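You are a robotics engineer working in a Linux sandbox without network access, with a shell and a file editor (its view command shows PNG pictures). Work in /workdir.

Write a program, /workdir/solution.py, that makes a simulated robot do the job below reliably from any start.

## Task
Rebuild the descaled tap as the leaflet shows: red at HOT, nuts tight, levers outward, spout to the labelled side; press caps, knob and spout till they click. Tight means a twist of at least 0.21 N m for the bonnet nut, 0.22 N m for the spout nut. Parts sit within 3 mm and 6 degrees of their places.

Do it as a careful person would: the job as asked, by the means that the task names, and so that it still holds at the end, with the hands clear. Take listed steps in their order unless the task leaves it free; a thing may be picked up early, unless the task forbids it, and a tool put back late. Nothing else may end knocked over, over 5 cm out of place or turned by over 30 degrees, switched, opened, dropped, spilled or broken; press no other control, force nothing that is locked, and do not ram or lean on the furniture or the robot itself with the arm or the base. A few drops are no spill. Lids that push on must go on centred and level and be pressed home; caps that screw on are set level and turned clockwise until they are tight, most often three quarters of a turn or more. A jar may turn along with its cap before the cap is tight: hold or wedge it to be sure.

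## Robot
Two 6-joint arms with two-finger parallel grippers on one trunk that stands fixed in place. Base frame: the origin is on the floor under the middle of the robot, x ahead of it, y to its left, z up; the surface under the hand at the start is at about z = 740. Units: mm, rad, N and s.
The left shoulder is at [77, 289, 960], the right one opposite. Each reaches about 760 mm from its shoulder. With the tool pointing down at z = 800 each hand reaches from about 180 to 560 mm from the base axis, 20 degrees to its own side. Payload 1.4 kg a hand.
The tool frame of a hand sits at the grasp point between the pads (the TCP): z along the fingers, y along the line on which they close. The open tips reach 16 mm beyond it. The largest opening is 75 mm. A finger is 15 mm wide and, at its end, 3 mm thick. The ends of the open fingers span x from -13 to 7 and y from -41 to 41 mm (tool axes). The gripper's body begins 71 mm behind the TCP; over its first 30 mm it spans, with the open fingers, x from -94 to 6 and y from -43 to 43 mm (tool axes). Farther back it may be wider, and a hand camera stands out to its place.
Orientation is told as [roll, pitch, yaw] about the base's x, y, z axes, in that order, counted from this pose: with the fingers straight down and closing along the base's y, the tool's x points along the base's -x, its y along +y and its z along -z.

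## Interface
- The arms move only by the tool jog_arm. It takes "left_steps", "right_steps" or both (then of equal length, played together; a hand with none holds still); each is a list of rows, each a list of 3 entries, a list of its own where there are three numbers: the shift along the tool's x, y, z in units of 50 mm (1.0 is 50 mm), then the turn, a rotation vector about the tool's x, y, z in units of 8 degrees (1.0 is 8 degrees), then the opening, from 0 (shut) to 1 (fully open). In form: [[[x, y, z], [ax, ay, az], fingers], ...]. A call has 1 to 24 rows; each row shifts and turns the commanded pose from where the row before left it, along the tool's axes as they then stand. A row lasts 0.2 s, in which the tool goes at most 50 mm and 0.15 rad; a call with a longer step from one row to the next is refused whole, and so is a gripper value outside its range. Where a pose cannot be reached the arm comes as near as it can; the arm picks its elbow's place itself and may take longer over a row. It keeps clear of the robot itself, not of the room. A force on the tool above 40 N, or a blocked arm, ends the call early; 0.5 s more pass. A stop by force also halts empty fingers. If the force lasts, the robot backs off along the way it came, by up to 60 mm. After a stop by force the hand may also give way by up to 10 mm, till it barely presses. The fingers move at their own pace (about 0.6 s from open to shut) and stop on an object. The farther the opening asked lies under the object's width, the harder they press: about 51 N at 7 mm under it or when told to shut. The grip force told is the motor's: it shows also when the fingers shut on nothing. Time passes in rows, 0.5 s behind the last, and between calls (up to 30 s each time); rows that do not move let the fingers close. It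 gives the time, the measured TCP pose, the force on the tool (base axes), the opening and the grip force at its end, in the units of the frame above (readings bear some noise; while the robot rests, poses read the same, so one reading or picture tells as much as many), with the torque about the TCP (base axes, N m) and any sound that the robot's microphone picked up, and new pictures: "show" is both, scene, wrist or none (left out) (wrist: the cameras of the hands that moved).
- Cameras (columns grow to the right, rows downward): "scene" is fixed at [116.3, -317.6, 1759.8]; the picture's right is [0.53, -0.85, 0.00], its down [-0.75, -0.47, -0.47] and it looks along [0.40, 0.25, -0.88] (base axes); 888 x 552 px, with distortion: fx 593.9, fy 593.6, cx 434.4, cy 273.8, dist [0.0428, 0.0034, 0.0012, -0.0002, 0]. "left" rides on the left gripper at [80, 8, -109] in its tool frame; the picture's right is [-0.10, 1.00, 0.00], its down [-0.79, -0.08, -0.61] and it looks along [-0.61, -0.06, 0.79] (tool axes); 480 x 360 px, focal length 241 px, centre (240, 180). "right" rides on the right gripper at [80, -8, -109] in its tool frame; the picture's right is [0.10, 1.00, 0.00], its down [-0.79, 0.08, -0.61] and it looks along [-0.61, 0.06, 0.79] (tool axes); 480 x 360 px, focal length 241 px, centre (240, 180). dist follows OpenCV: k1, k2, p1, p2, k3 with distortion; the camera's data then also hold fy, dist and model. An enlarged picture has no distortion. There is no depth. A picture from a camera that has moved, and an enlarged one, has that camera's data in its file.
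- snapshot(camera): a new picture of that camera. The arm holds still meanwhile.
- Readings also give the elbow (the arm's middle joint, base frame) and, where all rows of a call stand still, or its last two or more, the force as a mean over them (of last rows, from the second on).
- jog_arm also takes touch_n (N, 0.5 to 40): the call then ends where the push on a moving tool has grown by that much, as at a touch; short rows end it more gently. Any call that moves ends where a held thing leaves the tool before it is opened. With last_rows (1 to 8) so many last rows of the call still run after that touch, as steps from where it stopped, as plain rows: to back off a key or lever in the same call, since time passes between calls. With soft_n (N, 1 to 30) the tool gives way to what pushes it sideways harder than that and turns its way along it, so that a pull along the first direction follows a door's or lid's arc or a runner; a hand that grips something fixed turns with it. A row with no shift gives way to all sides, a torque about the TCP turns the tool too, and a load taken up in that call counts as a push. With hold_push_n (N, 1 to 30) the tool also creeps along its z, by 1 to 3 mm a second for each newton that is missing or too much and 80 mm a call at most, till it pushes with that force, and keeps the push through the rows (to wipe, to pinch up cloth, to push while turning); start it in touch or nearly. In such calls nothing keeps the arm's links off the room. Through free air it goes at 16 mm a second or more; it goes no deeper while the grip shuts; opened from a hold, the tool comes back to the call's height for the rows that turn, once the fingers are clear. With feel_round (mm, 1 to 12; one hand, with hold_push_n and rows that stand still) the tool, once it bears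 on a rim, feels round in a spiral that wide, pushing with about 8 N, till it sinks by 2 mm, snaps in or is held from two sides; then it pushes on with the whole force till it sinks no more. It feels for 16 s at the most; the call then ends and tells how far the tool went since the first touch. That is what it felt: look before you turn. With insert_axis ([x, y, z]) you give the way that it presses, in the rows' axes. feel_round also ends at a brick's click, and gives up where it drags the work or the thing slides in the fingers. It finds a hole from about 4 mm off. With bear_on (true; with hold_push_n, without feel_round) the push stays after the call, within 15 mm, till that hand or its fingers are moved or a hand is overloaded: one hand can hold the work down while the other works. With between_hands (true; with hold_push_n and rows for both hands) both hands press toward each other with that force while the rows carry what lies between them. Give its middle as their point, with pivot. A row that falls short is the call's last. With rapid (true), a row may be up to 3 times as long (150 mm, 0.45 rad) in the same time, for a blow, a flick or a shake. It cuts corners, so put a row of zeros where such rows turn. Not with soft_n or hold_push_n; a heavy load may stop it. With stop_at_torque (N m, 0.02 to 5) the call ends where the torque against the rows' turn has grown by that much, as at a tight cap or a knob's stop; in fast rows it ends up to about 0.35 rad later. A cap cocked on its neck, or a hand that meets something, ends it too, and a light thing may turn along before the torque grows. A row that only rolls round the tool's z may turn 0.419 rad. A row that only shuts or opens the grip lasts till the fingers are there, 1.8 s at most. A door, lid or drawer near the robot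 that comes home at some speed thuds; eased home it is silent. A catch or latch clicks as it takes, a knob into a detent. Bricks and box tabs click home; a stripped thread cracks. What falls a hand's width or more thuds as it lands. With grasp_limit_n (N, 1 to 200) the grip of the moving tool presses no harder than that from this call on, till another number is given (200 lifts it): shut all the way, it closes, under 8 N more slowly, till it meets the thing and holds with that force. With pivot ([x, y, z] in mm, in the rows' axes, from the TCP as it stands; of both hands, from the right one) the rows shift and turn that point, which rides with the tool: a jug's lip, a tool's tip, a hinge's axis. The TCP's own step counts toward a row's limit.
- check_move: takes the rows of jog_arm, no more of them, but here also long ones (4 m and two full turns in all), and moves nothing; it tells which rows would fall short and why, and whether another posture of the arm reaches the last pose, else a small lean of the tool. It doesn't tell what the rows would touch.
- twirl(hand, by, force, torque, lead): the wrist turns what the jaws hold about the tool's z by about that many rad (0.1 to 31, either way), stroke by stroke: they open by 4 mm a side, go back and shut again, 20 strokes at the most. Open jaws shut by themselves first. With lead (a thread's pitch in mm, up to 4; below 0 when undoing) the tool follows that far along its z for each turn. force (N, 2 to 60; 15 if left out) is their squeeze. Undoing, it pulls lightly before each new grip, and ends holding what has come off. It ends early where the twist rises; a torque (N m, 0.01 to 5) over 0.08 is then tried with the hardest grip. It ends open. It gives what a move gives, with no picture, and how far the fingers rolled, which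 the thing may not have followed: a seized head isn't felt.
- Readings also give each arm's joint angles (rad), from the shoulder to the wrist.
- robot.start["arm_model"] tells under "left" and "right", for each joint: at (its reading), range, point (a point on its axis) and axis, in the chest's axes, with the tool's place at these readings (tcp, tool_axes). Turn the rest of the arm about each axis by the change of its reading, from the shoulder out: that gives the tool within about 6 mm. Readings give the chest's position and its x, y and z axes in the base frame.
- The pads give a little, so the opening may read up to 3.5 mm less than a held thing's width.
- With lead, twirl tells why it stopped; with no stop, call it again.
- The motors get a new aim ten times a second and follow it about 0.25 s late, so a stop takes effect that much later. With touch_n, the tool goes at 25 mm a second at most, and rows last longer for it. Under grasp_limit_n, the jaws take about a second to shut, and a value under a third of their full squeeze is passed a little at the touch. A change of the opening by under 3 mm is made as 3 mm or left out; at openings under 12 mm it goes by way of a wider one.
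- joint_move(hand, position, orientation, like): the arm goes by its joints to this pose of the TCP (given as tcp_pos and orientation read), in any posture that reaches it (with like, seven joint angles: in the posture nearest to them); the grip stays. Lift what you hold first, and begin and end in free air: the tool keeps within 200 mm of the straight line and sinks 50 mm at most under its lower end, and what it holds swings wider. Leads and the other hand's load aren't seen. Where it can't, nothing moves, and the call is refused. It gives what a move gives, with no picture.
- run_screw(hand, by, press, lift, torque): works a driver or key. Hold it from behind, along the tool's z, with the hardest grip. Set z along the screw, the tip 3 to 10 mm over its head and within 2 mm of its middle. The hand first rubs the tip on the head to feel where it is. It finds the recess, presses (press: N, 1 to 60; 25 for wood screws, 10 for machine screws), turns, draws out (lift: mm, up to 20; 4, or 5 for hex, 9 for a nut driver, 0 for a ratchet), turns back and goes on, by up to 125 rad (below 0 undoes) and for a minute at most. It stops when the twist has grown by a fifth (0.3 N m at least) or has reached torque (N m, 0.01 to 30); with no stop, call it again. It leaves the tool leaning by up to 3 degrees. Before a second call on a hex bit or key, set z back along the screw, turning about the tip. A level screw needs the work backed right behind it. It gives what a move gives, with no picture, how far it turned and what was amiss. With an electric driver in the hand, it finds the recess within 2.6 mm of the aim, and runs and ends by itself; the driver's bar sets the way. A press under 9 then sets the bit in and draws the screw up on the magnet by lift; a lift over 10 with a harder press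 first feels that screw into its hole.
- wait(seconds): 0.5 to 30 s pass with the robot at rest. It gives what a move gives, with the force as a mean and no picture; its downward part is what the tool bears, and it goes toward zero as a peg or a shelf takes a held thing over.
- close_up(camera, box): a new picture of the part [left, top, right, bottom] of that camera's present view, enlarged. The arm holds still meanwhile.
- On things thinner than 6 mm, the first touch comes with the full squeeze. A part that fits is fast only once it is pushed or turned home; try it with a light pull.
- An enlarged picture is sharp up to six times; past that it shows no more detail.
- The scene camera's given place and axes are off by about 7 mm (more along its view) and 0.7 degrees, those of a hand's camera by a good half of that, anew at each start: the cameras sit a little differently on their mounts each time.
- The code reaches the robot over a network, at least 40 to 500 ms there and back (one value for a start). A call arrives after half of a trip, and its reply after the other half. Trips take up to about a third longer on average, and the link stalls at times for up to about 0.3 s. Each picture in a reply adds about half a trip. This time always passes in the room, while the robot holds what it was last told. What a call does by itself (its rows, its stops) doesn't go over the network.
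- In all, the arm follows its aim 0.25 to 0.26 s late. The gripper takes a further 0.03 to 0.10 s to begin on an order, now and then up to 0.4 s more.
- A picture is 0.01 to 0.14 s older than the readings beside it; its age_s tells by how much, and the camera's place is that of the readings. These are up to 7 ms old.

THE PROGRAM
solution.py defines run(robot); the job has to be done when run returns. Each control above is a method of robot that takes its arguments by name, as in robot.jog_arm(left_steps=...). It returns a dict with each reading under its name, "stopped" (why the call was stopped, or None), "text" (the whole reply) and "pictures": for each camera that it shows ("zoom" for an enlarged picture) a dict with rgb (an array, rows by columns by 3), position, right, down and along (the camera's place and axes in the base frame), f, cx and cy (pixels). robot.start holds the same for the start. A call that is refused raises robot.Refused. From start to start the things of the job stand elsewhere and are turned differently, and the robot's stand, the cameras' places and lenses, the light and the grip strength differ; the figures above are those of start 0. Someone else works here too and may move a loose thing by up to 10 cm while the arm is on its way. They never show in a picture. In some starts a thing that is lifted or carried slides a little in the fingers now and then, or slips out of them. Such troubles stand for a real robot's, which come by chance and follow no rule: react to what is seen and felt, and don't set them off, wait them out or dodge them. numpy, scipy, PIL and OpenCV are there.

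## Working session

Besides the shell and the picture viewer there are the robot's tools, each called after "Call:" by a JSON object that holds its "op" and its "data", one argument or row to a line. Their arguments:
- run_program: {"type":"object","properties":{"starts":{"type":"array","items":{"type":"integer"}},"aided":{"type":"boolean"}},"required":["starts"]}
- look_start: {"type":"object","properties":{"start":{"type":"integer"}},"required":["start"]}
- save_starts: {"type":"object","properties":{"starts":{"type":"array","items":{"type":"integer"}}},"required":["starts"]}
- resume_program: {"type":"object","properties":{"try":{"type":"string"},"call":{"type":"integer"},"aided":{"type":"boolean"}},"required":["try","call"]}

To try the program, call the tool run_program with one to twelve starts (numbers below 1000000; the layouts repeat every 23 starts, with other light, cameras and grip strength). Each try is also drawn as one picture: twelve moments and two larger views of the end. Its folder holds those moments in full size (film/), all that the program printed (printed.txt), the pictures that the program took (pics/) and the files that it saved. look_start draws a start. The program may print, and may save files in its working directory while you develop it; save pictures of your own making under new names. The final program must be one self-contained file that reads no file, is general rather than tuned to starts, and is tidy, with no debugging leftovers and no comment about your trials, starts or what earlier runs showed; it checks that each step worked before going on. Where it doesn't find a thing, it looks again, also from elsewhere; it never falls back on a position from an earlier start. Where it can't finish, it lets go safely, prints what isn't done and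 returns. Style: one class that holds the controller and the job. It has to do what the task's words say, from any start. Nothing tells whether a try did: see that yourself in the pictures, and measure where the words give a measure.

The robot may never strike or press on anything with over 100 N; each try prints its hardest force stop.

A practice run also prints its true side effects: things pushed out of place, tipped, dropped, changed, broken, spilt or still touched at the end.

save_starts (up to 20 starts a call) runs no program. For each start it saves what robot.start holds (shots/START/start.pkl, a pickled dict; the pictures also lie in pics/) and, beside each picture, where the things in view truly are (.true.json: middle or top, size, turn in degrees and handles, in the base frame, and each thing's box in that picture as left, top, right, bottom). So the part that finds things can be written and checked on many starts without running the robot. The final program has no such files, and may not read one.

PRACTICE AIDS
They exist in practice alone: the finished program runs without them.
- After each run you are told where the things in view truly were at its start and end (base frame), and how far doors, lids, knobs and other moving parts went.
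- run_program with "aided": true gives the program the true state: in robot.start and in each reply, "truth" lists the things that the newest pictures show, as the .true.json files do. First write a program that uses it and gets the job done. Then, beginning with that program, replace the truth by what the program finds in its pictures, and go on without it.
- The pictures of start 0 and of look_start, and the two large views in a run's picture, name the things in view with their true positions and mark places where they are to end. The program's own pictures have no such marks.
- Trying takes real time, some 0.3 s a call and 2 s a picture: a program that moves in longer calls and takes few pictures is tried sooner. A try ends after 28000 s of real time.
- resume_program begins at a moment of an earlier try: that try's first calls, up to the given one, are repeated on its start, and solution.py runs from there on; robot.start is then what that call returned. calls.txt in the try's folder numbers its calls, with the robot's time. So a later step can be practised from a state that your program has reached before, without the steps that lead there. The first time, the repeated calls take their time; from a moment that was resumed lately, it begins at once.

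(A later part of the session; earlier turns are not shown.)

```bash
cd /workdir; cat src/p_survey.py src/n_see.py src/r_job.py src/z_run.py
```

```text
    # --------------------------------------------------------------------------------------------------------- finding

    def overlook(self, arm, point, back=100, swing=0.0, tilt=12 * DEG):
        """Takes a hand high over the table, to where its camera looks down on a point."""
        offset = (point - arm.points[0]) * [1, 1, 0]
        yaw = bearing(offset) + swing
        position = point - min(back, norm(offset) - 250) * np.array([np.cos(yaw), np.sin(yaw), 0])
        arm.opening = 75
        self.travel(arm, self.raised(arm, frame([*position[:2], TABLE + OVERHEAD + 60 * (tilt - 12 * DEG)], leaning(tilt, yaw)), 0))

    def find_fixture(self, arm, name, solids, turns):
        """Looks for a large thing all over the work area, then checks it close up.  Returns it as a body, or None."""
        view, others, leads = self.look(arm), self.grippers() + self.bodies()[:1], []
        level, grid = [9, 9, 0.01, 1e-4, 1e-4, 0.05], shifts(both_ways(AHEAD, 130, 4), both_ways(LEFT, 80, 4))
        for y in range(-300, 301, 150):
            body = Record(name=name, pose=frame([520, y, TABLE]), solids=solids)
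            body.pose = search([view], body, grid, turns, 2, others)[1]
            share = refine([view], body, np.zeros(3), level, others)
            whole = len(outline(view, [body], others)) / len(outline(view, [body], margin=-9999))
            if not self.tap or norm(body.pose[:2, 3] - self.tap.pose[:2, 3]) > 170:
                leads.append((share * min(1.0, whole / 0.6), body))
        for _, body in sorted(leads, key=lambda lead: -lead[0])[:2]:
            view = self.look(arm, body.pose[:3, 3] + 30 * UP, 280)
            refine([view], body, np.zeros(3), level, others)
            share = refine([view], Record(**vars(body)), np.zeros(3), [9, 9, 9, 0.02, 0.02, 0.02], others)
            print('    fixture', np.array([f[0] for f in leads]), body.pose[:3, 3], round(bearing(body.pose[:3, 0]) / DEG, 1), '%.2f' % share)  # DEV
            if share > 0.58:
                return body
        return None

    def find_tap(self):
        for arm in self.arms:
            self.park(arm)
        for arm in None, self.right, self.left:
            if arm:
                self.overlook(arm, np.array([520.0, 0, TABLE]), 200)
            self.tap = self.find_fixture(arm, 'tap', tap_solids(), both_ways(UP, 25 * DEG, 3 * DEG))
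            if arm:
                self.park(arm)
            if self.tap:
                return
        raise Setback('the tap cannot be found')

    def sight_tap(self, arm):
        """Calibrates an arm by one more picture of the tap.  Returns the view, or None."""
        view = self.look(arm)
        if not arm.fingers_seen:
            arm.fingers_seen = self.locate_fingers(arm, [view])
            view.pose = self.camera(arm)
        information = self.locate_camera(view, len(arm.sightings) < 2)
        if information is None:
            return None
        self.calibrate(arm, view, information)
        return view

    def calibrate_from_above(self, arm):
        """Also reads which side is HOT, from the colours of the labels."""
        self.park(self.other(arm))
        for back, swing in (190, 0), (130, 25), (230, -20), (150, -10), (210, 15):
            if len(arm.sightings) < 3:
                self.overlook(arm, self.tap.pose[:3, 3], back, swing * DEG)
                view = self.sight_tap(arm)
                for side in (1, -1) if view else ():
                    label = segment([-58, side * 58, 11.5], [-58, side * 94, 11.5])[:, :3]
                    self.hot_side += side * warmth(view, apply(self.tap.pose, np.vstack([label, label + 10 * UP])))
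        if len(arm.sightings) < 2 or not arm.fingers_seen:
            raise Setback(f'the {arm.name} hand cannot make out the tap')

    def calibrate_close_by(self, arm):
        self.stand_by(self.other(arm))
        centre, obstacles = self.tap.pose[:3, 3], self.obstacles()
        for tilt, swing, back, height in (10, 20, 90, 130), (20, -20, 70, 120), (30, 0, 50, 110), (15, 15, 130, 100):
            yaw = bearing(centre - arm.points[0]) + swing * DEG
            back = max(back, norm((centre - arm.points[0])[:2]) - 450 - 2 * tilt)
            pose = frame(centre + [-back * np.cos(yaw), -back * np.sin(yaw), height], leaning(tilt * DEG, yaw))
            if self.solve(arm, pose) is not None and self.gap(pose, obstacles, 0, 75) > TRAVEL_GAP:
                self.travel(arm, pose)
                self.sight_tap(arm)

    def scan(self, view, name, places, grid=level_grid(22.5, 1.5), rest=(0, 0)):
        """Where a kind of part may rest in a view, near any of the places.  Returns (quality, colour, pose) for each."""
        kind, solids, others = KINDS[name], SHAPES[name], self.grippers() + self.bodies()[:2]
        racked, lying, found = name in RACKED and not rest[0], rest[0] % 180, []
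        middle, span = self.extent(Record(solids=solids))
        headings = np.arange(0, 2 * np.pi, 14 / span) if lying else [0]
        poses = [resting(-bool(lying) * middle[2] * turn(yaw * UP)[:, 0], yaw, *rest) for yaw in headings]
        leads = [max((search([view], Record(pose=shifted(pose, place), solids=solids[:1]), grid, UNTURNED, 2, others[3:] * racked)
                      for pose in poses), key=lambda lead: lead[0])
                 for place in places if in_picture(view, project(view, place + 38 * racked * UP), -10)]
        for score, pose in sorted(leads, key=lambda lead: -lead[0])[:4]:
            if score < 0.18:
                break
            body = Record(pose=pose, solids=solids)
            if kind.period and not lying:
                body.pose = search([view], body, level_grid(3, 1.5), both_ways(UP, kind.period / 2, 6 * DEG), 2, others)[1]
            lean = 0.02 if name == 'rod' and racked else 0.003
            share = refine([view], body, middle * bool(lying), [5, 5, 2, lean, lean, 0.1 if kind.period or lying else 1e-4], others)
            edges = outline(view, [body], others)
            if len(edges) < max(20, 0.75 * len(outline(view, [body], others[3:] * racked, -9999))):
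                continue
            quality = share + rate(view, edges, np.eye(4)[None], 1)[0]
            if name == 'cartridge':
                red = warmth(view, apply(body.pose, np.outer(np.arange(24, 33), UP))) > 0.3
                found.append((quality, 'red' if red else 'blue', body.pose))
                continue
            seen = tint(view, body, others)
            for colour in ('red', 'blue') if name == 'cap' else (None,):
                found.append((quality - max(0.0, norm(seen - TINTS.get((name, colour), seen)) - 0.35), colour, body.pose))
        return found

    def adopt(self, candidates):
        """Gives the lost parts the best of the (quality, colour, pose, name) that rest on a free place."""
        for quality, colour, pose, name in sorted(candidates, key=lambda candidate: -candidate[0]):
            lost = [part for part in self.parts if (part.name, part.colour, part.state) == (name, colour, 'lost')]
            if quality < 1.2 or not lost:
                continue
            racked, solid = name in RACKED and not tipping(pose), SHAPES[name][0]
            taken = np.vstack([skin(body) for body in self.bodies() if not (racked and body is self.rack)])
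            taken, middle = taken[taken[:, 2] < TABLE + 55], apply(pose, solid.high[2] / 2 * UP)
            if np.linalg.norm(taken[:, :2] - middle[:2], axis=1).min() > (6 if tipping(pose) else max(solid.high[0] / 1.16 - 2, 8)):
                lost[0].pose, lost[0].state = pose, 'loose'
                print('    found', name, colour or '', middle.round(1), tipping(pose), round(bearing(pose[:3, 0] + pose[:3, 2]) / DEG), '%.2f' % quality)  # DEV

    def lost_names(self, among):
        return sorted({part.name for part in self.parts if part.state == 'lost' and part.name in among})

    def nearer_arm(self, point):
        """The arm that is to look at a point, with the other one out of its way."""
        arm = self.left if point[1] > -40 else self.right
        self.park(self.other(arm))
        return arm

    def survey_rack(self, swing):
        for y in 200, -200:
            if not self.rack:
                point = np.array([550.0, y, TABLE])
                arm = self.nearer_arm(point)
                self.overlook(arm, point, 190, swing, 36 * DEG)
                self.rack = self.find_fixture(arm, 'rack', rack_solids(), both_ways(UP, 90 * DEG, 4 * DEG))
        if not self.rack:
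            return
        arm = self.nearer_arm(self.rack.pose[:3, 3])
        self.overlook(arm, self.rack.pose[:3, 3], 200, swing, 40 * DEG)
        views = [self.look(arm, apply(self.rack.pose, point), span)
                 for point, span in (((0, 0, 80), 330), ((0, 55, 50), 170), ((0, -55, 50), 170))]
        self.match(views, self.rack, level_grid(9, 1.5), UNTURNED, [4, 4, 1.5, 0.002, 0.002, 0.02], self.grippers())
        grid = shifts(both_ways(self.rack.pose[:3, 0], 4.5, 1.5), both_ways(self.rack.pose[:3, 1], 15, 1.5))
        self.adopt([(*entry, name) for view in views for name in self.lost_names(RACKED) if name != 'spout' for entry in
                    self.scan(view, name, apply(self.rack.pose, both_ways(LEFT, 90, 30) + RACKED[name] * UP), grid)])
        if 'spout' in self.lost_names(RACKED):
            self.survey_spout(arm, views[0])

    def survey_spout(self, arm, view):
        """The spout stands somewhere along the rack, and sags a little toward its outlet."""
        spout = self.parts[-1]
        spout.pose, others = self.rack.pose @ frame(RACKED['spout'] * UP, turn(2 * DEG * LEFT)), self.surroundings(spout)
        grid = shifts(both_ways(self.rack.pose[:3, 0], 1.5, 1.5), both_ways(self.rack.pose[:3, 1], 95, 1))
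        spout.pose = search([view], spout, grid, both_ways(UP, np.pi, 3 * DEG), 1.5, others)[1]
        views = [self.look(arm, *sight) for sight in self.sights(spout)]
        share = self.match(views[:1], spout, level_grid(14, 0.6), UNTURNED, [2, 2, 0.3, 1e-4, 1e-4, 1e-4], others)
        print('    spout', apply(inverse(self.rack.pose), spout.pose[:3, 3]), round(share, 2))  # DEV
        if share > 0.6 and self.find_bow(views, spout, others) > 0.3:
            spout.pose = frame(spout.pose[:3, 3], turn(bearing(spout.pose[:3, 0]) * UP) @ turn(2 * DEG * LEFT))
            spout.state = 'loose'

    def survey_table(self, swing, near, fallen):
        """Looks over the table tile by tile for the lost parts; outward from a place, if one is given."""
        rests = {name: [(0, 0)] * (name not in RACKED) + list(FALLEN.get(name, {}).items()) * fallen for name in KINDS}
        rests = {name: ways for name, ways in rests.items() if ways}
        tiles = [np.array([x, y, TABLE]) for row, y in enumerate(range(310, -501, -135))
                 for x in (395, 525, 655)[::(-1) ** row]]
        if near is not None:
            tiles = [np.array([*near[:2], TABLE])] + sorted(tiles, key=lambda tile: norm(tile - near))
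        candidates = []
        for tile in tiles:
            if not self.lost_names(rests):
                return
            arm = self.nearer_arm(tile)
            self.overlook(arm, tile, 100, swing)
            view, places = self.look(arm, tile, 200), level_grid(90, 45)[:, :3, 3] + tile
            OUT.setdefault('tiles', []).append((self.robot.n, tile, slim(view), self.lost_names(rests), self.robot.log[-1]['reply'].get('truth'), [self.tool(a) for a in self.arms]))  # DEV
            candidates += [(*entry, name) for name in self.lost_names(rests) for rest in rests[name]
                           for entry in self.scan(view, name, places, rest=rest)]
            if near is not None:
                self.adopt([candidate for candidate in candidates if candidate[0] > 1.45])
        self.adopt(candidates)

    def find_lost(self, near=None):
        for swing in 0, 0.4, -0.4:
            if self.lost_names(RACKED):
                self.survey_rack(swing)
            self.survey_table(swing, near, near is not None or swing < 0)
    # ---------------------------------------------------------------------------------------------------------- seeing

    @staticmethod
    def make_view(picture, pose):
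        rgb = picture['rgb']
        if 'dist' in picture:
            given, plain = (np.array([[picture['f'], 0, picture['cx'] - 0.5], [0, fy, picture['cy'] - 0.5], [0, 0, 1]])
                            for fy in (picture.get('fy', picture['f']), picture['f']))
            rgb = cv2.undistort(rgb, given, np.array(picture['dist'], float), None, plain)
        image = cv2.GaussianBlur(rgb.astype('f'), (0, 0), 0.8)
        image = (130 * ((image + 8) / (np.median(image) + 8)) ** 0.7).astype('f')
        noise = float(np.percentile(np.linalg.norm(cv2.Sobel(image, cv2.CV_32F, 1, 0) / 8, axis=2), 45))
        return Record(rgb=rgb, image=image, noise=noise, pose=pose, f=picture['f'], maps={}, grain=1.0,
                      centre=np.array([picture['cx'], picture['cy']]) - 0.5)

    def camera(self, arm):
        return self.scene_camera if arm is None else self.tool(arm) @ arm.mount

    def look(self, arm=None, at=None, span=0.0):
        """A picture from a hand's camera, or the scene's: all of it, or span mm round a point."""
        name = arm.name if arm else 'scene'
        if at is None:
            return self.make_view(self.call('snapshot', camera=name)['pictures'][name], self.camera(arm))
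        lens = self.robot.start['pictures'][name]
        size = np.array(lens['rgb'].shape[1::-1])
        whole = Record(pose=self.camera(arm), f=lens['f'], centre=np.array([lens['cx'], lens['cy']]))
        half = size * np.clip(span * pixels_per_mm(whole, at) / size[1], 1 / 6, 1) / 2
        middle = np.clip(project(whole, at), half, size - half)
        box = np.round(np.r_[middle - half, middle + half]).astype(int).tolist()
        view = self.make_view(self.call('close_up', camera=name, box=box)['pictures']['zoom'], whole.pose)
        view.grain = np.sqrt(view.f / lens['f'])
        return view

    def grippers(self):
        return [Record(pose=self.tool(arm), solids=fingers(arm.width)) for arm in self.arms]

    def landmarks(self):
        """The tap with all that is fast on it so far, and the things that may hide it."""
        fast = [part for part in self.parts if part.state == 'fitted' and part.name not in ('rod', 'knob', 'spout')]
        others = [body for body in self.bodies()[1:] + [arm.held for arm in self.arms if arm.held]
                  if not any(body is part for part in fast)]
        return [self.tap] + fast, others + self.grippers()

    def locate_camera(self, view, rough):
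        """Corrects a view's pose by the tap in its picture.  Returns the information gained, or None."""
        pivot, before, (fixed, others) = apply(view.pose, [0, 0, 150]), view.pose, self.landmarks()
        edges = outline(view, fixed, others)
        if len(edges) < 60:
            return None
        spread, starts, best = np.array([3, 3, 3, 0.015, 0.015, 0.015]) * (6 if rough else 2), [], (0.5, before, None)
        steps = both_ways(1, 12 * DEG if rough else 3 * DEG, 0.6 * DEG).ravel()
        turns = np.stack(np.meshgrid(steps, steps, steps[len(steps) // 4:-len(steps) // 4:3]), -1).reshape(-1, 3)
        motions = np.tile(np.eye(4), (len(turns), 1, 1))
        motions[:, :3, :3] = Rotation.from_rotvec(turns @ before[:3, :3].T).as_matrix()
        for depth in (0, -15, 15, -30, 30) if rough else (0,):
            motions[:, :3, 3] = before[:3, 3] - motions[:, :3, :3] @ (before[:3, 3] + depth * before[:3, 2])
            starts.append(motions[rate(view, edges[::3], motions, 2.5).argmax()].copy())
        for moved in starts:
            view.pose = before
            view.pose = inverse(align([(view, edges)], pivot, spread, (8, 6, 4), moved)[0]) @ before
            moved, information, share = align([(view, outline(view, fixed, others))], pivot, spread, (3, 2, 1.5))
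            if share > best[0]:
                best = share, inverse(moved) @ view.pose, information
        view.pose = best[1]
        print('    tap seen %.2f' % best[0], difference(before @ frame([0, 0, 150]), view.pose @ frame([0, 0, 150]))[:3])  # DEV
        return best[2]

    @staticmethod
    def locate_fingers(arm, views):
        """Corrects the mount of a hand's camera by where its fingertips show.  Returns whether they did."""
        sights = [(Record(**{**vars(view), 'pose': arm.given_mount}), fingertips(arm.width)) for view in views]
        motions = shifts(*(both_ways(axis, 10, 1.0) for axis in np.eye(3)))
        moved = motions[sum(rate(view, edges, motions, 1.5) for view, edges in sights).argmax()]
        moved, _, share = align(sights, np.array([0, 0, 10.0]), [4, 4, 4, 0.003, 0.003, 0.003], (3, 2, 1.5), moved)
        if share > 0.55:
            arm.given_mount = inverse(moved) @ arm.given_mount
            arm.mount = arm.given_mount.copy()
        return share > 0.55

    def calibrate(self, arm, view, information):
        """Adds a sighting of the tap, and refits the arm's base, joint zeros and camera to all of them."""
        root = np.linalg.cholesky(np.linalg.inv(np.linalg.inv(information) + np.diag(np.square(MODEL_ERROR)))).T
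        arm.sightings = arm.sightings[:8] + arm.sightings[8:][-15:] + [(arm.q, view.pose, root)]
        ahead = frame([0, 0, 150])

        def adopt(x):
            arm.zero, arm.base = x[:6], motion(x[6:12], arm.points[0])
            arm.mount = motion(x[12:], np.zeros(3)) @ arm.given_mount

        def misfit(scaled):
            adopt(scaled * CALIBRATION_SPREAD)
            return np.concatenate([scaled] + [root @ difference(self.tool(arm, q) @ arm.mount @ ahead, seen @ ahead)
                                              for q, seen, root in arm.sightings])

        arm.fit = least_squares(misfit, arm.fit, loss='soft_l1', f_scale=2.0, max_nfev=8).x
        adopt(arm.fit * CALIBRATION_SPREAD)


    # ------------------------------------------------------------------------------------------------------------ the job

    def prepare(self):
        self.find_tap()
        for arm in self.right, self.left:
            self.calibrate_from_above(arm)
        self.hot_side = 1 if self.hot_side >= 0 else -1
        self.find_lost()
        for arm in self.left, self.right:
            self.calibrate_close_by(arm)
        save(self, 'cal')  # DEV

    def seat(self, name, post):
        side = post * self.hot_side
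        place = [GUIDE if name in ('rod', 'knob') else 0, side * SIDE_POST, KINDS[name].seat]
        return self.tap.pose @ frame(place, turn((np.pi if name == 'spout' else side * np.pi / 2) * UP))

    def choose(self, name, colour, seat):
        """Of the loose parts of a kind, the one that is easiest to take to a seat."""
        parts = [part for part in self.parts if (part.name, part.colour) == (name, colour)]
        if not any(part.state == 'loose' for part in parts):
            self.find_lost()
        parts = [part for part in parts if part.state == 'loose']
        if not parts:
            raise Setback('it cannot be found')
        seating = self.grips(parts[0], seat, True)
        part = min(parts, key=lambda part: (np.inf if tipping(part.pose) else self.best_carry(self.grips(part, part.pose), seating)[0],
                                            part.pose[0, 3]))
        part.seat = seat
        return part

    def best_grip(self, part, pose):
        """The arm and the tool's pose that are best for working on a part on its post."""
        grips = self.grips(part, pose, True)
        if not grips:
            raise Setback('no grip reaches it')
        return min(grips.values(), key=lambda grip: grip[0])[1:]

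    def fetch(self, part):
        """Gets a part into a hand with a grip that suits its seat, by way of stops on the table if need be."""
        for _ in range(6):
            if part.state == 'lost':
                raise Setback('it cannot be found')
            if part.state == 'loose':
                taking, route = self.plan(part)
                if not route:
                    self.drag(part)
                    continue
                print('##', part.name, route[0].name, 'relay' if route[2] is not None else '', 'tipped', tipping(part.pose), part.tried[-1], 'yaw', round(bearing(taking[:3, 1]) / DEG - 90), round(bearing(route[1][:3, 1]) / DEG - 90), 'call', self.robot.n)  # DEV
                self.grasp(route[0], part, taking)
                part.route, part.on_post, part.jammed = route, False, False
                self.lift(route[0])
            arm, leaving, stop = part.route
            if stop is None:
                return
            self.put_down(arm, stop, leaving)
            part.tried = []
        raise Setback('no grip reaches it')

    def regrasp(self, part):
        """Takes hold of a part again that stands on its post."""
        arm, grip = self.best_grip(part, part.pose)
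        slack = wrap(bearing(grip[:3, 1]) - bearing(part.pose[:3, 0]), STROKE) if part.name == 'bonnet nut' else 0
        self.grasp(arm, part, spin(-(slack % STROKE), part.pose[:3, 3]) @ grip)
        part.route, part.jammed = (arm, grip, None), False
        self.stand_by(self.other(arm))

    def mount(self, part):
        """Takes a part on from wherever it is to its seat."""
        seat, nut = part.seat, 'nut' in part.name
        if part.on_post and (part.name == 'spout' or not (nut or part.jammed)):
            return self.see_home(part.route[0], part)
        if part.on_post and (self.clicked or self.height(part) < (3.5 if nut else 1.8)):
            self.regrasp(part)
        else:
            self.fetch(part)
        arm, grip, _ = part.route
        if not part.on_post:
            try:
                self.insert(arm, grip)
            finally:
                part.seat = seat
        if nut:
            if self.height(part) > 12:
                self.lower(arm, 7)
            if self.sight_held(arm, 7) > 3.5:
                self.dip(arm, self.height(part) - 3)
                self.sight_held(arm, 7)
            self.screw(arm, grip)
        else:
            if part.name not in SOFT and not self.clicked:
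                self.bring_home(arm)
            self.let_go(arm, part.pose)
        save(self, 'h%d' % self.robot.n)  # DEV
        self.see_home(arm, part)

    def set_aside(self, arm):
        """Stands the held part on a free spot."""
        part = arm.held
        part.pose = self.tool(arm) @ part.grip
        spot = self.free_spots(part)[0][0]
        self.put_down(arm, resting(spot), shifted(self.tool(arm), spot - part.pose[:3, 3]))

    def recover(self, part, afresh):
        """After a setback: gets the hands clear, and finds out where the part is.  Afresh, it is not kept in the hand."""
        for arm in self.arms:
            arm.in_step = False
            if arm.held and not self.is_gripping(arm, arm.held):
                part.pose, part.solids, part.state, arm.held = self.tool(arm) @ part.grip, SHAPES[part.name], 'lost', None
            if arm.held and part.on_post:
                self.let_go(arm, self.tool(arm) @ part.grip)
            elif arm.post is None:
                if not arm.held:
                    self.set_fingers(arm, max(arm.width, part.kind.opening))
                clear = shifted(self.tool(arm), 40 * UP if arm.held else self.way_out(part, self.tool(arm)))
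                self.move(arm, self.raised(arm, clear, 0), 6)
            if arm.held and afresh and part.name not in RACKED:
                self.set_aside(arm)
        last = part.pose[:3, 3]
        if part.state != 'held' and part.route and norm((last - part.seat[:3, 3])[:2]) < 30:
            for arm in sorted(self.arms, key=lambda arm: arm.post is not None):
                self.stand_by(arm)
            part.pose = part.seat
            part.on_post = self.sight_placed(self.right, part, 60, 0.62 if part.state == 'loose' else 0.75) or \
                part.name == 'washer' and self.sight_washer(self.right, part)
            part.state = 'loose' if part.on_post else 'lost'
        if part.state == 'lost':
            part.on_post, part.pose, part.tried = False, frame(last), []
            self.find_lost(last)

    def fit(self, name, colour, post):
        """Does one step of the leaflet."""
        part, self.clicked = None, False
        if name == 'spout':
            self.parts[-1].state = 'lost'
        for attempt in range(ATTEMPTS):
            try:
                if part:
                    self.recover(part, attempt % 2 == 0)
                if not part or not (part.state == 'held' or part.on_post):
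                    part = self.choose(name, colour, self.seat(name, post))
                self.mount(part)
            except Setback as setback:
                print(f'{name}: {setback}')
                save(self, 'f%d' % self.robot.n)  # DEV
                continue
            part.state = 'fitted'
            if name not in (*HANDLES, 'rod', 'spout'):
                part.pose = part.seat
            return
        raise Setback(f'the {name} could not be fitted')

    def withdraw(self, arm):
        """Leaves what a hand still holds on its post or on the table, and takes the hand away."""
        arm.in_step, part = False, arm.held
        if part and (part.on_post or not self.is_gripping(arm, part)):
            self.let_go(arm, self.tool(arm) @ part.grip)
        elif part:
            self.set_aside(arm)
        elif arm.post is None:
            self.set_fingers(arm, min(arm.width + 16, 75))
        self.park(arm)

    def run(self):
        steps, askew = list(STEPS), []
        try:
            self.prepare()
            while steps:
                self.fit(*steps[0])
                steps.pop(0)
                askew = self.straighten()
                save(self, str(len(STEPS) - len(steps) - 1))  # DEV
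        except Setback as setback:
            print(f'Stopped: {setback}.')
        for arm in sorted(self.arms, key=lambda arm: arm.post is not None):
            try:
                self.withdraw(arm)
            except Setback as setback:
                print(f'The {arm.name} hand could not be taken away: {setback}.')
        undone = [f'fit the {colour} {name}' if colour else f'fit a {name}' for name, colour, _ in steps]
        undone += [f'straighten a {name}' for name in askew]
        print('Not done: ' + ', '.join(undone) + '.' if undone else 'The tap is rebuilt.')


def run(robot):
    TapBuilder(robot).run()
```

```bash
cd /workdir; cat src/q_handle.py
```

```text
    # ------------------------------------------------------------------------------------------------------- measuring

    @staticmethod
    def extent(body):
        """The middle of a body, in its own frame, and the span that shows all of it."""
        points = skin(Record(pose=np.eye(4), solids=body.solids))
        return (points.min(0) + points.max(0)) / 2, norm(np.ptp(points, axis=0)) + 22

    @staticmethod
    def height(part):
        return part.pose[2, 3] - part.seat[2, 3]

    @staticmethod
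    def turned(part):
        return wrap(bearing(part.pose[:3, 0]) - bearing(part.seat[:3, 0]))

    def match(self, views, part, grid, turns, spread, others):
        """Finds a part in the views among the shifts and turns, and fits it.  Returns the matched share.  The spout is
        placed by its foot alone."""
        body = Record(pose=part.pose, solids=part.solids[:1] if part.name == 'spout' else part.solids)
        middle = self.extent(body)[0]
        blur = max(1.5, 0.4 * pixels_per_mm(views[0], apply(body.pose, middle)))
        body.pose = search(views, body, grid, turns, blur, others)[1]
        share = refine(views, body, middle, spread, others)
        part.pose = body.pose
        self.note('match', views, [part], others, share)  # DEV
        return share

    @staticmethod
    def find_bow(views, spout, others):
        """Swings the spout's pose round its riser to where its bow shows.  Returns how well it does."""
        for reach, step, blur in (180, 2.5, 3), (3, 0.5, 1.5):
            bow = Record(pose=spout.pose, solids=spout.solids[2:])
            grid = shifts(both_ways(UP, 4, 0.8), both_ways(spout.pose[:3, 0], 1.6, 0.8))
            score, swung = search(views, bow, grid, both_ways(spout.pose[:3, 2], reach * DEG, step * DEG), blur, others)
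            spout.pose = frame(spout.pose[:3, 3], swung[:3, :3])
        print('    bow', round(score, 2), round(bearing(spout.pose[:3, 0]) / DEG, 1))  # DEV
        return score

    def surroundings(self, part):
        """What may hide a standing part.  The rack is taken as a little lower, lest it seem to hide what stands on it."""
        return self.grippers() + [Record(pose=shifted(body.pose, -5 * UP), solids=body.solids) if body is self.rack else body
                                  for body in self.bodies(part)]

    def sight_loose(self, arm, part, reach):
        """Measures a part at rest with a hand's camera.  Returns whether it is within reach mm of where it was."""
        before, (middle, span), grid = part.pose, self.extent(part), level_grid(reach, 0.8)
        period = 2 * np.pi if tipping(before) % 180 else part.kind.period
        turns = both_ways(UP, min(period / 2, reach * DEG), 4 * DEG)
        lean = 0.02 if (part.name == 'rod' or part.on_post) and not tipping(before) else 0.001
        spread = [5, 5, 0.2 * reach, lean, lean, 0.1 if period else 1e-4]
        if part.name == 'rod':
            middle, span = part.kind.hold, 70
        elif part.name == 'spout':
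            middle, span, turns, spread = STUB * UP, 50, UNTURNED, [0.3, 0.3, 0.3, 1e-4, 1e-4, 1e-4]
            grid = shifts(both_ways(self.tool(arm)[:3, 1], reach, 0.4), both_ways(UP, reach / 2, 0.4))
        view = self.look(arm, apply(before, middle), span + 2 * reach)
        if self.match([view], part, grid, turns, spread, self.surroundings(part)) > 0.55:
            return True
        part.pose = before
        return False

    def register(self, view, at):
        """Corrects the pose of an enlarged view by what is fast on the tap so far.  It tries shifts across the view
        first and, if these match poorly, also small turns and shifts along it."""
        fixed, others = self.landmarks()
        edges, (right, down, along) = outline(view, fixed, others), view.pose[:3, :3].T
        if len(edges) < 30:
            return
        grid, blur = shifts(both_ways(right, 8, 0.4), both_ways(down, 8, 0.4)), max(1.5, 0.3 * pixels_per_mm(view, at))
        steps = [np.r_[4 * a * along, 0.02 * (b * right + c * down)] for a, b, c in product((0, -1, 1), repeat=3)]
        fits = []
        for starts in steps[:1], steps[1:]:
            motions = np.vstack([grid @ motion(step, at) for step in starts]).reshape(len(starts), -1, 4, 4)
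            scores = np.array([rate(view, edges[::len(edges) // 250 + 1], each, blur) for each in motions])
            for best in np.argsort(-scores.max(1))[:3]:
                fits.append(align([(view, edges)], at, [3, 3, 3, 0.01, 0.01, 0.01], (4, 3, 2, 1.5),
                                  motions[best, scores[best].argmax()]))
            if fits[0][2] > 0.76:
                break
        moved, _, share = max(fits, key=lambda fit: fit[2])
        view.pose = inverse(moved) @ view.pose
        self.note('register', [view], fixed, others, share)  # DEV

    def locate_tool(self, arm, at, span):
        """Notes where a tool truly is, by what its camera shows of the tap round a point.  Returns that view."""
        view = self.look(arm, at, span)
        self.register(view, at)
        arm.seen = view.pose @ inverse(arm.mount)
        return view

    @staticmethod
    def sights(part):
        return [(apply(part.pose, [x, 0, z]), span) for x, z, span in part.kind.sights]

    def look_from_both(self, arm, part):
        """Views of a part at the tap from both hands, and what may hide it in them."""
        views, (first, *rest) = [], self.sights(part)
        for eye in arm, self.other(arm):
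            views.append(self.locate_tool(eye, *first))
            for sight in rest:
                views.append(self.look(eye, *sight))
                views[-1].pose = views[-2].pose
        return views, [Record(pose=eye.seen, solids=fingers(eye.width)) for eye in self.arms] + self.bodies(part)

    def sight_held(self, arm, reach):
        """Measures, from both hands, where the held part is over the tap.  Returns how high it is over its seat."""
        part, tool = arm.held, self.tool(arm)
        self.check_grip(arm)
        part.pose = tool @ part.grip
        views, others = self.look_from_both(arm, part)
        spread, fits = [2, 2, 2, 0.02, 0.02, 0.05 if part.kind.period else 1e-4], []
        yaws = both_ways(UP, 2 * reach * DEG * (part.name == 'lever'), 3 * DEG)
        for reach, turns in (reach, yaws), (12, both_ways(tool[:3, 1], 24 * DEG, 6 * DEG)):
            part.pose = arm.seen @ part.grip
            grid = shifts(*(both_ways(axis, limit, max(0.5, limit / 16)) for axis, limit in zip(tool[:3, :3].T, (reach, 2, reach))))
            fits.append((self.match(views, part, grid, turns, spread, others) - 0.05 * len(fits), part.pose))
            if fits[0][0] > 0.72:
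                break
        share, pose = max(fits, key=lambda fit: fit[0])
        print('    held', 'cam', difference(tool, arm.seen)[:3], 'grip change', difference(arm.seen @ part.grip, pose) * [1, 1, 1, 57, 57, 57], np.array([f[0] for f in fits]))  # DEV
        if share >= 0.45:
            part.grip = inverse(arm.seen) @ pose
        part.pose = arm.seen @ part.grip
        if share < 0.45:
            raise Setback('it cannot be seen in the hand')
        return self.height(part)

    def sight_placed(self, arm, part, reach, least=0.62):
        """Measures, from both hands, a part that is on its post.  Returns whether it was seen there."""
        views, others = self.look_from_both(arm, part)
        spread, fits = [1, 1, 2, 0.06, 0.06, 0.05 if part.kind.period else 1e-4], [(least, part.pose)]
        heights = np.unique(np.maximum(self.height(part) + both_ways(1, reach, 5), 0))
        guesses = [part.pose] + [shifted(part.seat, height * UP) for height in heights]
        if part.name == 'lever':
            guesses = [part.seat @ DROOP, part.seat, part.pose]
        elif part.name == 'spout':
            guesses, spread = guesses[1:], [0.3, 0.3, 2, 0.005, 0.005, 1e-4]
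        for part.pose in guesses:
            turns = TIPPED * (1 if len(fits) == 1 else 1.5)
            grid = shifts(both_ways(UP, 3, 0.5))
            if part.name == 'lever':
                turns = both_ways(UP, 90 * DEG, 2 * DEG)
            elif part.name == 'bonnet nut':
                turns = both_ways(UP, 30 * DEG, 5 * DEG)
            elif part.name == 'rod':
                turns = np.vstack([0.2 * TIPPED, 0.4 * TIPPED[1:]])
            elif part.name == 'spout':
                turns = UNTURNED
            elif part.name == 'knob':
                turns, grid = UNTURNED, shifts(*(both_ways(axis, 6, 0.6) for axis in np.eye(3)))
            fits.append((self.match(views, part, grid, turns, spread, others), part.pose))
            if fits[-1][0] > 0.85:
                break
        share, part.pose = max(fits, key=lambda fit: fit[0])
        print('    placed', difference(part.seat, part.pose) * [1, 1, 1, 57, 57, 57], np.array([f[0] for f in fits[1:]]))  # DEV
        return share > fits[0][0] and (part.name != 'spout' or self.find_bow(views, part, others) > 0.3)

    def sight_washer(self, arm, part):
        """Looks down into a post.  Returns whether grey rubber shows at its bottom, with bare brass above."""
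        at = self.over_seat(part, 75)[:3, 3]
        yaw = bearing(at - arm.points[0])
        self.travel(arm, self.raised(arm, frame(at - 10 * unit((at - arm.points[0]) * [1, 1, 0]) + 125 * UP, leaning(20 * DEG, yaw)), 0))
        view = self.locate_tool(arm, at, 60)

        def warmth_of(*circles):
            points = apply(part.seat, np.vstack([circle(r, z)[:, :3] for r, z in circles]))
            return warmth(view, points[~hidden(points, view.pose[:3, 3], [self.tap])])

        rim, wall, bottom = warmth_of((11.3, 24.1)), warmth_of((8.6, 15), (8.6, 18)), warmth_of((5.5, 10), (6.5, 10))
        print('    washer', rim, wall, bottom, view.pose[:3, 3] - at)  # DEV
        self.note('bore', [view], [Record(pose=part.seat, solids=part.solids)], [self.tap], bottom)  # DEV
        return bottom < 0.35 * rim < wall

    def tip_height(self, arm):
        """How high the fingertips are, as the hand's camera sees it."""
        self.locate_tool(arm, apply(self.tool(arm), FINGERTIP) - 10 * UP, 100)
        return apply(arm.seen, FINGERTIP)[2]

    def sight_heading(self, arm, spout):
        """How far the spout, held by the foot of its bow, is turned counterclockwise from its place."""
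        view, across = self.locate_tool(arm, *self.sights(spout)[-1]), spout.seat[:3, 1]
        aside = (apply(arm.seen, FINGERTIP) - spout.seat[:3, 3]) @ across
        foot = spout.seat[:3, 3] + aside * across + self.height(spout) * UP
        bow = Record(pose=frame(foot, turn((bearing(arm.seen[:3, 1]) + np.pi / 2) * UP)), solids=spout.solids[2:])
        score, spout.pose = search([view], bow, shifts(both_ways(UP, 3, 1)), both_ways(UP, 12 * DEG, 0.5 * DEG), 1.5,
                                   [Record(pose=arm.seen, solids=fingers(arm.width))])
        spout.pose = frame(foot, (spout.pose if score > 0.25 else bow.pose)[:3, :3])
        print('    heading', round(score, 2), round(aside, 1), round(self.turned(spout) / DEG, 1))  # DEV
        return self.turned(spout)

    # -------------------------------------------------------------------------------------------------------- handling

    def other(self, arm):
        return self.left if arm is self.right else self.right

    @staticmethod
    def way_out(part, tool):
        """The shift by which open fingers leave a part: upward, but not through the spout's bow."""
        return -65 * tool[:3, 2] if part.name == 'spout' else 40 * UP

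    @staticmethod
    def is_gripping(arm, part):
        return SOFT.get(part.name, part.kind.width) - 6 < arm.width < 1.16 * part.kind.width + 1

    def check_grip(self, arm):
        if not self.is_gripping(arm, arm.held):
            raise Setback('it has slipped')

    def grasp(self, arm, part, grip):
        """Shuts the fingers on a part with the tool at grip, following the part to where it is seen."""
        relative, out = inverse(part.pose) @ grip, self.way_out(part, grip)
        self.make_room(arm, grip[:3, 3])
        arm.in_step, arm.opening = False, part.kind.opening
        self.travel(arm, shifted(grip, out))
        for distance, reach in (1, 16), (0.35, 5), (0.07, 3):
            if distance < 1:
                self.expect(self.move(arm, shifted(part.pose @ relative, distance * out), 6))
            if not self.sight_loose(arm, part, reach):
                part.state = 'lost'
                raise Setback('it is not where it was')
            print('    take', distance, part.pose[:3, 3], difference(part.pose @ relative, self.tool(arm)) * [1, 1, 1, 57, 57, 57])  # DEV
        self.settle(arm, part.pose @ relative, FINGERTIP, (1.0, 1.0, 0.7), 10)
        print('    settled', difference(part.pose @ relative, self.tool(arm)) * [1, 1, 1, 57, 57, 57])  # DEV
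        self.set_fingers(arm, SOFT.get(part.name, 0), grasp_limit_n=part.kind.squeeze)
        print('    width', arm.width, arm.grip)  # DEV
        if not self.is_gripping(arm, part):
            raise Setback('the fingers missed it')
        if part.name in SOFT:
            part.solids = [squashed(SHAPES[part.name][0], (arm.width + 0.6) / part.kind.width)]
            part.pose = part.pose @ spin(bearing(self.tool(arm)[:3, 1] @ part.pose[:3, :3]) - np.pi / 2)
        part.grip = inverse(self.tool(arm)) @ part.pose
        part.grip[1, 3] -= apply(part.grip, part.kind.hold)[1]
        part.sag = WEIGHTS.get(part.name, 0) * self.jacobian(arm, part.pose[:3, 3])[2] / STIFFNESS
        part.state, arm.held = 'held', part

    def lift(self, arm, height=40):
        self.expect(self.move(arm, self.raised(arm, shifted(self.tool(arm), height * UP), 0), 6))

    def carrying(self, arm, pose, grip):
        """The tool's pose that brings the held part to a pose; a round part is turned to suit the planned grip."""
        tool = pose @ inverse(arm.held.grip)
        return tool if arm.held.kind.keyed else spin(bearing(grip[:3, 1]) - bearing(tool[:3, 1]), pose[:3, 3]) @ tool

    def let_go(self, arm, pose):
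        """Leaves the held part at a pose.  Rubber is let spring back between the fingers."""
        part = arm.held
        if part.name in SOFT:
            for opening in np.arange(arm.opening + 3.1, part.kind.width + 4, 3.1):
                self.set_fingers(arm, opening)
        else:
            self.ease(arm)
        self.set_fingers(arm, part.kind.opening)
        part.pose, part.solids, part.state, arm.held = pose, SHAPES[part.name], 'loose', None
        self.expect(self.move(arm, self.raised(arm, shifted(self.tool(arm), self.way_out(part, self.tool(arm))), 0), 7))

    def put_down(self, arm, stop, grip):
        """Sets the held part on the table, with the tool turned as in the planned grip."""
        part = arm.held
        points = np.vstack([skin(Record(pose=grip @ part.grip, solids=part.solids)), apply(grip, TIP_CORNERS) - 1.5 * UP])
        tool = shifted(grip, (TABLE - points[:, 2].min()) * UP)
        self.make_room(arm, stop[:3, 3])
        self.travel(arm, shifted(tool, 25 * UP))
        self.expect(self.move(arm, shifted(tool, 4 * UP), 6))
        aim = self.loaded(arm, self.lines(arm, [shifted(tool, -UP)], 10)[-1], 0.5, stop[:3, 3])
        self.expect(self.send(arm, [(arm.aim + aim) / 2, aim, aim, aim]))
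        pose = self.tool(arm) @ part.grip
        yaw = bearing(pose[:3, 2] if tipping(stop) else pose[:3, 0])
        self.let_go(arm, resting(np.r_[pose[:2, 3], stop[2, 3]], yaw, tipping(stop)))

    def drag(self, part):
        """Draws a part that no grip reaches toward the nearer arm, with the fingertips on its top."""
        points, obstacles = skin(Record(pose=part.pose, solids=part.solids[:1])), self.obstacles(part)
        top = np.r_[points[:, :2].mean(0), points[:, 2].max()]
        arm = min(self.arms, key=lambda arm: norm(top - arm.points[0]))
        heading, tree, options = bearing(top - arm.points[0]), cKDTree(obstacles[:, :2]), []
        for tilt, swing, aside in product((20, 32, 44, 50), (0, -20, 20), range(-60, 61, 20)):
            pose = frame(top, leaning(tilt * DEG, heading + swing * DEG)) @ frame(-FINGERTIP)
            pulls = np.outer(np.linspace(0, -65, 6), turn((heading + aside * DEG) * UP)[:, 0])
            if self.solve(arm, shifted(pose, 8 * UP)) is not None and self.gap(pose, obstacles, 0, 0) > 1:
                room = min(tree.query((top + pulls[1:])[:, :2])[0].min(), 35)
                options.append((abs(aside) / 10 + abs(swing) / 10 + tilt / 20 - room, pose, pulls))
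        if not options:
            raise Setback('no grip reaches it')
        _, pose, pulls = min(options, key=lambda option: option[0])
        relative, arm.opening = inverse(part.pose) @ pose, 0
        self.make_room(arm, top)
        self.travel(arm, self.raised(arm, shifted(pose, 35 * UP), 0))
        if self.sight_loose(arm, part, 16):
            pose = part.pose @ relative
            self.expect(self.move(arm, self.raised(arm, shifted(pose, 6 * UP), 0), 5))
            path = self.lines(arm, [shifted(pose, pull + 0.1 * pulls[1]) for pull in pulls], 5)
            aims = [self.led(arm, q, q - before) - 5 * self.jacobian(arm, top, q)[2] / STIFFNESS
                    for before, q in zip([arm.q, *path], path)]
            self.send(arm, aims + aims[-1:])
            self.ease(arm)
            self.lift(arm)
        part.state = 'lost'
        self.find_lost(top + pulls[-1])

    # --------------------------------------------------------------------------------------------------------- fitting

    @staticmethod
    def over_seat(part, height):
        """A part's pose over its seat, with its bottom at a height over the table."""
        return shifted(part.seat, (height - part.kind.seat) * UP)

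    def line_up(self, arm, gate):
        """Brings the held part to just over a gate, so that a dip of the shoulder takes it straight in.  Once it is on
        its post, that may keep it from getting there."""
        part = arm.held
        for attempt in range(3 if part.on_post else 12):
            dip = self.jacobian(arm, part.pose[:3, 3])[:3, SHOULDER]
            height = part.pose[2, 3] - TABLE - gate
            near = 1 < height < HOVER + 3
            goal = shifted(self.over_seat(part, gate), ((height if near else HOVER) + 1) * dip / dip[2] - UP)
            step = difference(part.pose, self.carrying(arm, goal, self.tool(arm)) @ part.grip)
            print('    line_up', gate, 'h %.1f' % height, step * [1, 1, 1, 57, 57, 57])  # DEV
            askew = norm(step[3:]) > (2 + 0.2 * attempt) * DEG
            if near and not askew and norm(step[:2]) < part.kind.play + 0.07 * attempt:
                return
            point = (self.tool(arm) @ part.grip)[:3, 3]
            if askew or norm(step[:2]) > 4 or step[2] < -5 or height < 1.5:
                tool = motion(step, point) @ self.tool(arm)
                self.expect(self.follow(arm, self.lines(arm, [shifted(tool, max(8, -step[2]) * UP), shifted(tool, UP)], 4)))
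            else:
                tool = shifted(self.tool(arm), 0.85 * step[:3])
            self.settle(arm, tool, part.grip[:3, 3], (0.4, 0.4, 2.0), 5)
            self.sight_held(arm, 3)
        if not part.on_post:
            raise Setback('it does not line up')

    def aim_at_rod(self, arm, knob):
        """The rod has play in its guide, so the knob goes to where the rod is seen."""
        rod = next(part for part in self.parts if part.name == 'rod')
        if not self.sight_placed(arm, rod, 0):
            raise Setback('the rod cannot be seen')
        knob.seat = frame([*apply(rod.pose, 90 * UP)[:2], knob.seat[2, 3]])

    def insert(self, arm, grip):
        """Takes the held part through its gates."""
        part, self.clicked = arm.held, False
        self.travel(arm, self.carrying(arm, self.over_seat(part, part.kind.gates[0] + 14), grip))
        self.stand_by(self.other(arm))
        self.sight_held(arm, 8)
        for gate in part.kind.gates:
            depth = min(part.kind.entry, gate - part.kind.seat)
            for attempt in range(5):
                if part.name == 'knob':
                    self.aim_at_rod(arm, part)
                self.line_up(arm, gate)
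                self.dip(arm, part.pose[2, 3] - TABLE - gate + depth)
                if part.name in SOFT:
                    break
                self.sight_held(arm, 7)
                print('    gate', gate, 'at %.1f' % (part.pose[2, 3] - TABLE - gate), difference(part.seat, part.pose) * [1, 1, 0, 57, 57, 0])  # DEV
                if part.pose[2, 3] - TABLE < gate - min(2, 0.4 * depth) or self.clicked:
                    break
                self.lift(arm, 12)
                self.sight_held(arm, 5)
            else:
                raise Setback('it does not go on')
            part.on_post = True

    def lower(self, arm, height):
        """Lets the held part slide down its post till it is at a height over its seat."""
        part = arm.held
        self.expect(self.move(arm, shifted(self.tool(arm), part.seat[:3, 3] + height * UP - part.pose[:3, 3]), 4))
        part.pose = shifted(part.pose, (height - self.height(part)) * UP)

    def approach(self, arm, part, pose, out):
        """Takes the tool to a pose near a part on the tap, from a shift away, correcting it by what its camera sees."""
        self.stand_by(self.other(arm))
        self.travel(arm, self.raised(arm, shifted(pose, out), 0))
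        for share in 0.4, 0, 0:
            self.locate_tool(arm, *self.sights(part)[-1])
            goal = self.tool(arm) @ inverse(arm.seen) @ shifted(pose, share * out)
            print('    approach', share, difference(self.tool(arm), goal) * [1, 1, 1, 57, 57, 57])  # DEV
            if norm((goal - self.tool(arm))[:3, 3]) > 6:
                self.expect(self.move(arm, goal, 6))
            else:
                self.settle(arm, goal, FINGERTIP, (0.6, 0.6, 2.0), 6, 0.5 * DEG)

    def press_spout(self, part):
        """Takes the spout by the foot of its bow, from above, swings it into line, and presses it home.  It cannot be
        turned once it has clicked."""
        arm, point = self.right, apply(part.seat, (STUB + RISER + self.height(part)) * UP)
        pose = frame(point + 7 * part.seat[:3, 0], leaning(22 * DEG, bearing(-part.seat[:3, 0]))) @ frame(-FINGERTIP)
        arm.opening = 60
        self.approach(arm, part, spin(np.clip(self.turned(part), -STROKE / 2, STROKE / 2), point) @ pose, 70 * UP)
        try:
            self.set_fingers(arm, 0, grasp_limit_n=part.kind.squeeze)
            print('    width', arm.width, difference(pose, self.tool(arm)) * [1, 1, 1, 57, 57, 57])  # DEV
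            if not self.is_gripping(arm, part):
                raise Setback('the fingers missed it')
            for attempt in range(6):
                if self.clicked or abs(self.sight_heading(arm, part)) < (0.7 + 0.15 * attempt) * DEG:
                    break
                self.twist(arm, self.tool(arm), point, 0, self.turned(part), 0)
            self.bear_down(arm, point, lambda: self.clicked, PUSHES[-2], True)
        finally:
            self.ease(arm)
            self.set_fingers(arm, 60)
            self.move(arm, self.raised(arm, shifted(self.tool(arm), 70 * UP), 0), 7)
        self.stand_by(arm)

    def bring_home(self, arm):
        """Presses the held part, which is on its post, into its seat.  The spout is only lowered: it is not in line yet."""
        part, clicking = arm.held, arm.held.name in CLICKING

        def home():
            return self.clicked or self.sight_held(arm, 7) < 0.8 and not clicking

        if self.height(part) > 9 and part.name not in PUSHED:
            self.lower(arm, 4 if clicking else 1)
        if part.name != 'spout':
            self.bear_down(arm, part.pose[:3, 3], home, PUSHES[-2] if part.name in PUSHED else 11, clicking)

    def push_home(self, arm, part, limit):
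        """Presses a part that stands on its post down with the fingertips.  A seal that sits askew would wedge, so it is
        only pressed on its high side, till it is level."""
        (opening, top), low_side = PUSHED[part.name], unit(part.pose[:3, 2] * [1, 1, 0])
        askew = part.name == 'seal' and lean_of(part.pose) > ASKEW

        def spot():
            return apply(part.pose, top * UP + askew * 11 * unit(part.pose[2, :3] * [1, 1, 0]))

        def home():
            if askew:
                return not self.sight_placed(arm, part, 0) or part.pose[:3, 2] @ low_side < 3 * DEG
            part.pose = shifted(part.seat, min(self.height(part), self.tip_height(arm) - part.seat[2, 3] - top) * UP)
            print('      tip at %.1f' % self.height(part))  # DEV
            return self.clicked or self.height(part) < 0.3 and part.name not in CLICKING

        arm.opening, point = 0 if askew else opening, spot()
        turned = (leaning(tilt, bearing(point - arm.points[0])) for tilt in part.kind.tilts)
        poses = [frame(point + 10 * UP, rotation) @ frame(-FINGERTIP) for rotation in turned]
        strains = [self.strain(arm, [pose, shifted(pose, -25 * UP)], np.zeros((1, 3)), part.kind) for pose in poses]
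        over = poses[np.argmin(np.maximum(strains, 1))]
        self.travel(arm, shifted(over, 15 * UP))
        self.expect(self.move(arm, over, 5))
        for attempt in range(7):
            if not self.sight_placed(arm, part, 0):
                return
            ahead, dip = 0 if askew else self.height(part) / 4, self.jacobian(arm, point)[:3, SHOULDER]
            step = spot() - apply(arm.seen, FINGERTIP) - ahead * UP
            aside = step - step[2] * dip / dip[2]
            print('    aim', aside, step[2])  # DEV
            if norm(aside) < 0.7 + 0.15 * attempt or attempt == 6:
                break
            self.settle(arm, shifted(self.tool(arm), 0.8 * aside), FINGERTIP, (0.4, 0.4, 2.0), 5)
        self.dip(arm, -step[2] - ahead - 1)
        self.bear_down(arm, point, home, limit, part.name in CLICKING)
        self.ease(arm)
        self.lift(arm, 25)

    def see_home(self, arm, part):
        """Checks that a part which was let go of is in its seat, and presses it home if it is not.  A part that is down and
        has had two pushes of full force without a sound must have clicked unheard."""
        for attempt in range(8):
            if part.name == 'washer' and self.sight_washer(arm, part):
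                return
            if not self.sight_placed(arm, part, 15):
                self.stand_by(arm)
                if not self.sight_placed(arm, part, 60):
                    part.state = 'lost'
                    raise Setback('it is not on its post')
            down = self.height(part) < 1.8 and lean_of(part.pose) < (8 if part.name == 'lever' else 5) * DEG
            if down and (self.clicked or attempt >= 2 or part.name not in CLICKING):
                return
            if part.name == 'spout':
                self.press_spout(part)
            elif part.name in PUSHED:
                self.push_home(arm, part, 8 + 3 * attempt if lean_of(part.pose) > ASKEW else PUSHES[-1])
            else:
                break
        part.jammed = True
        raise Setback('it does not go home')
```

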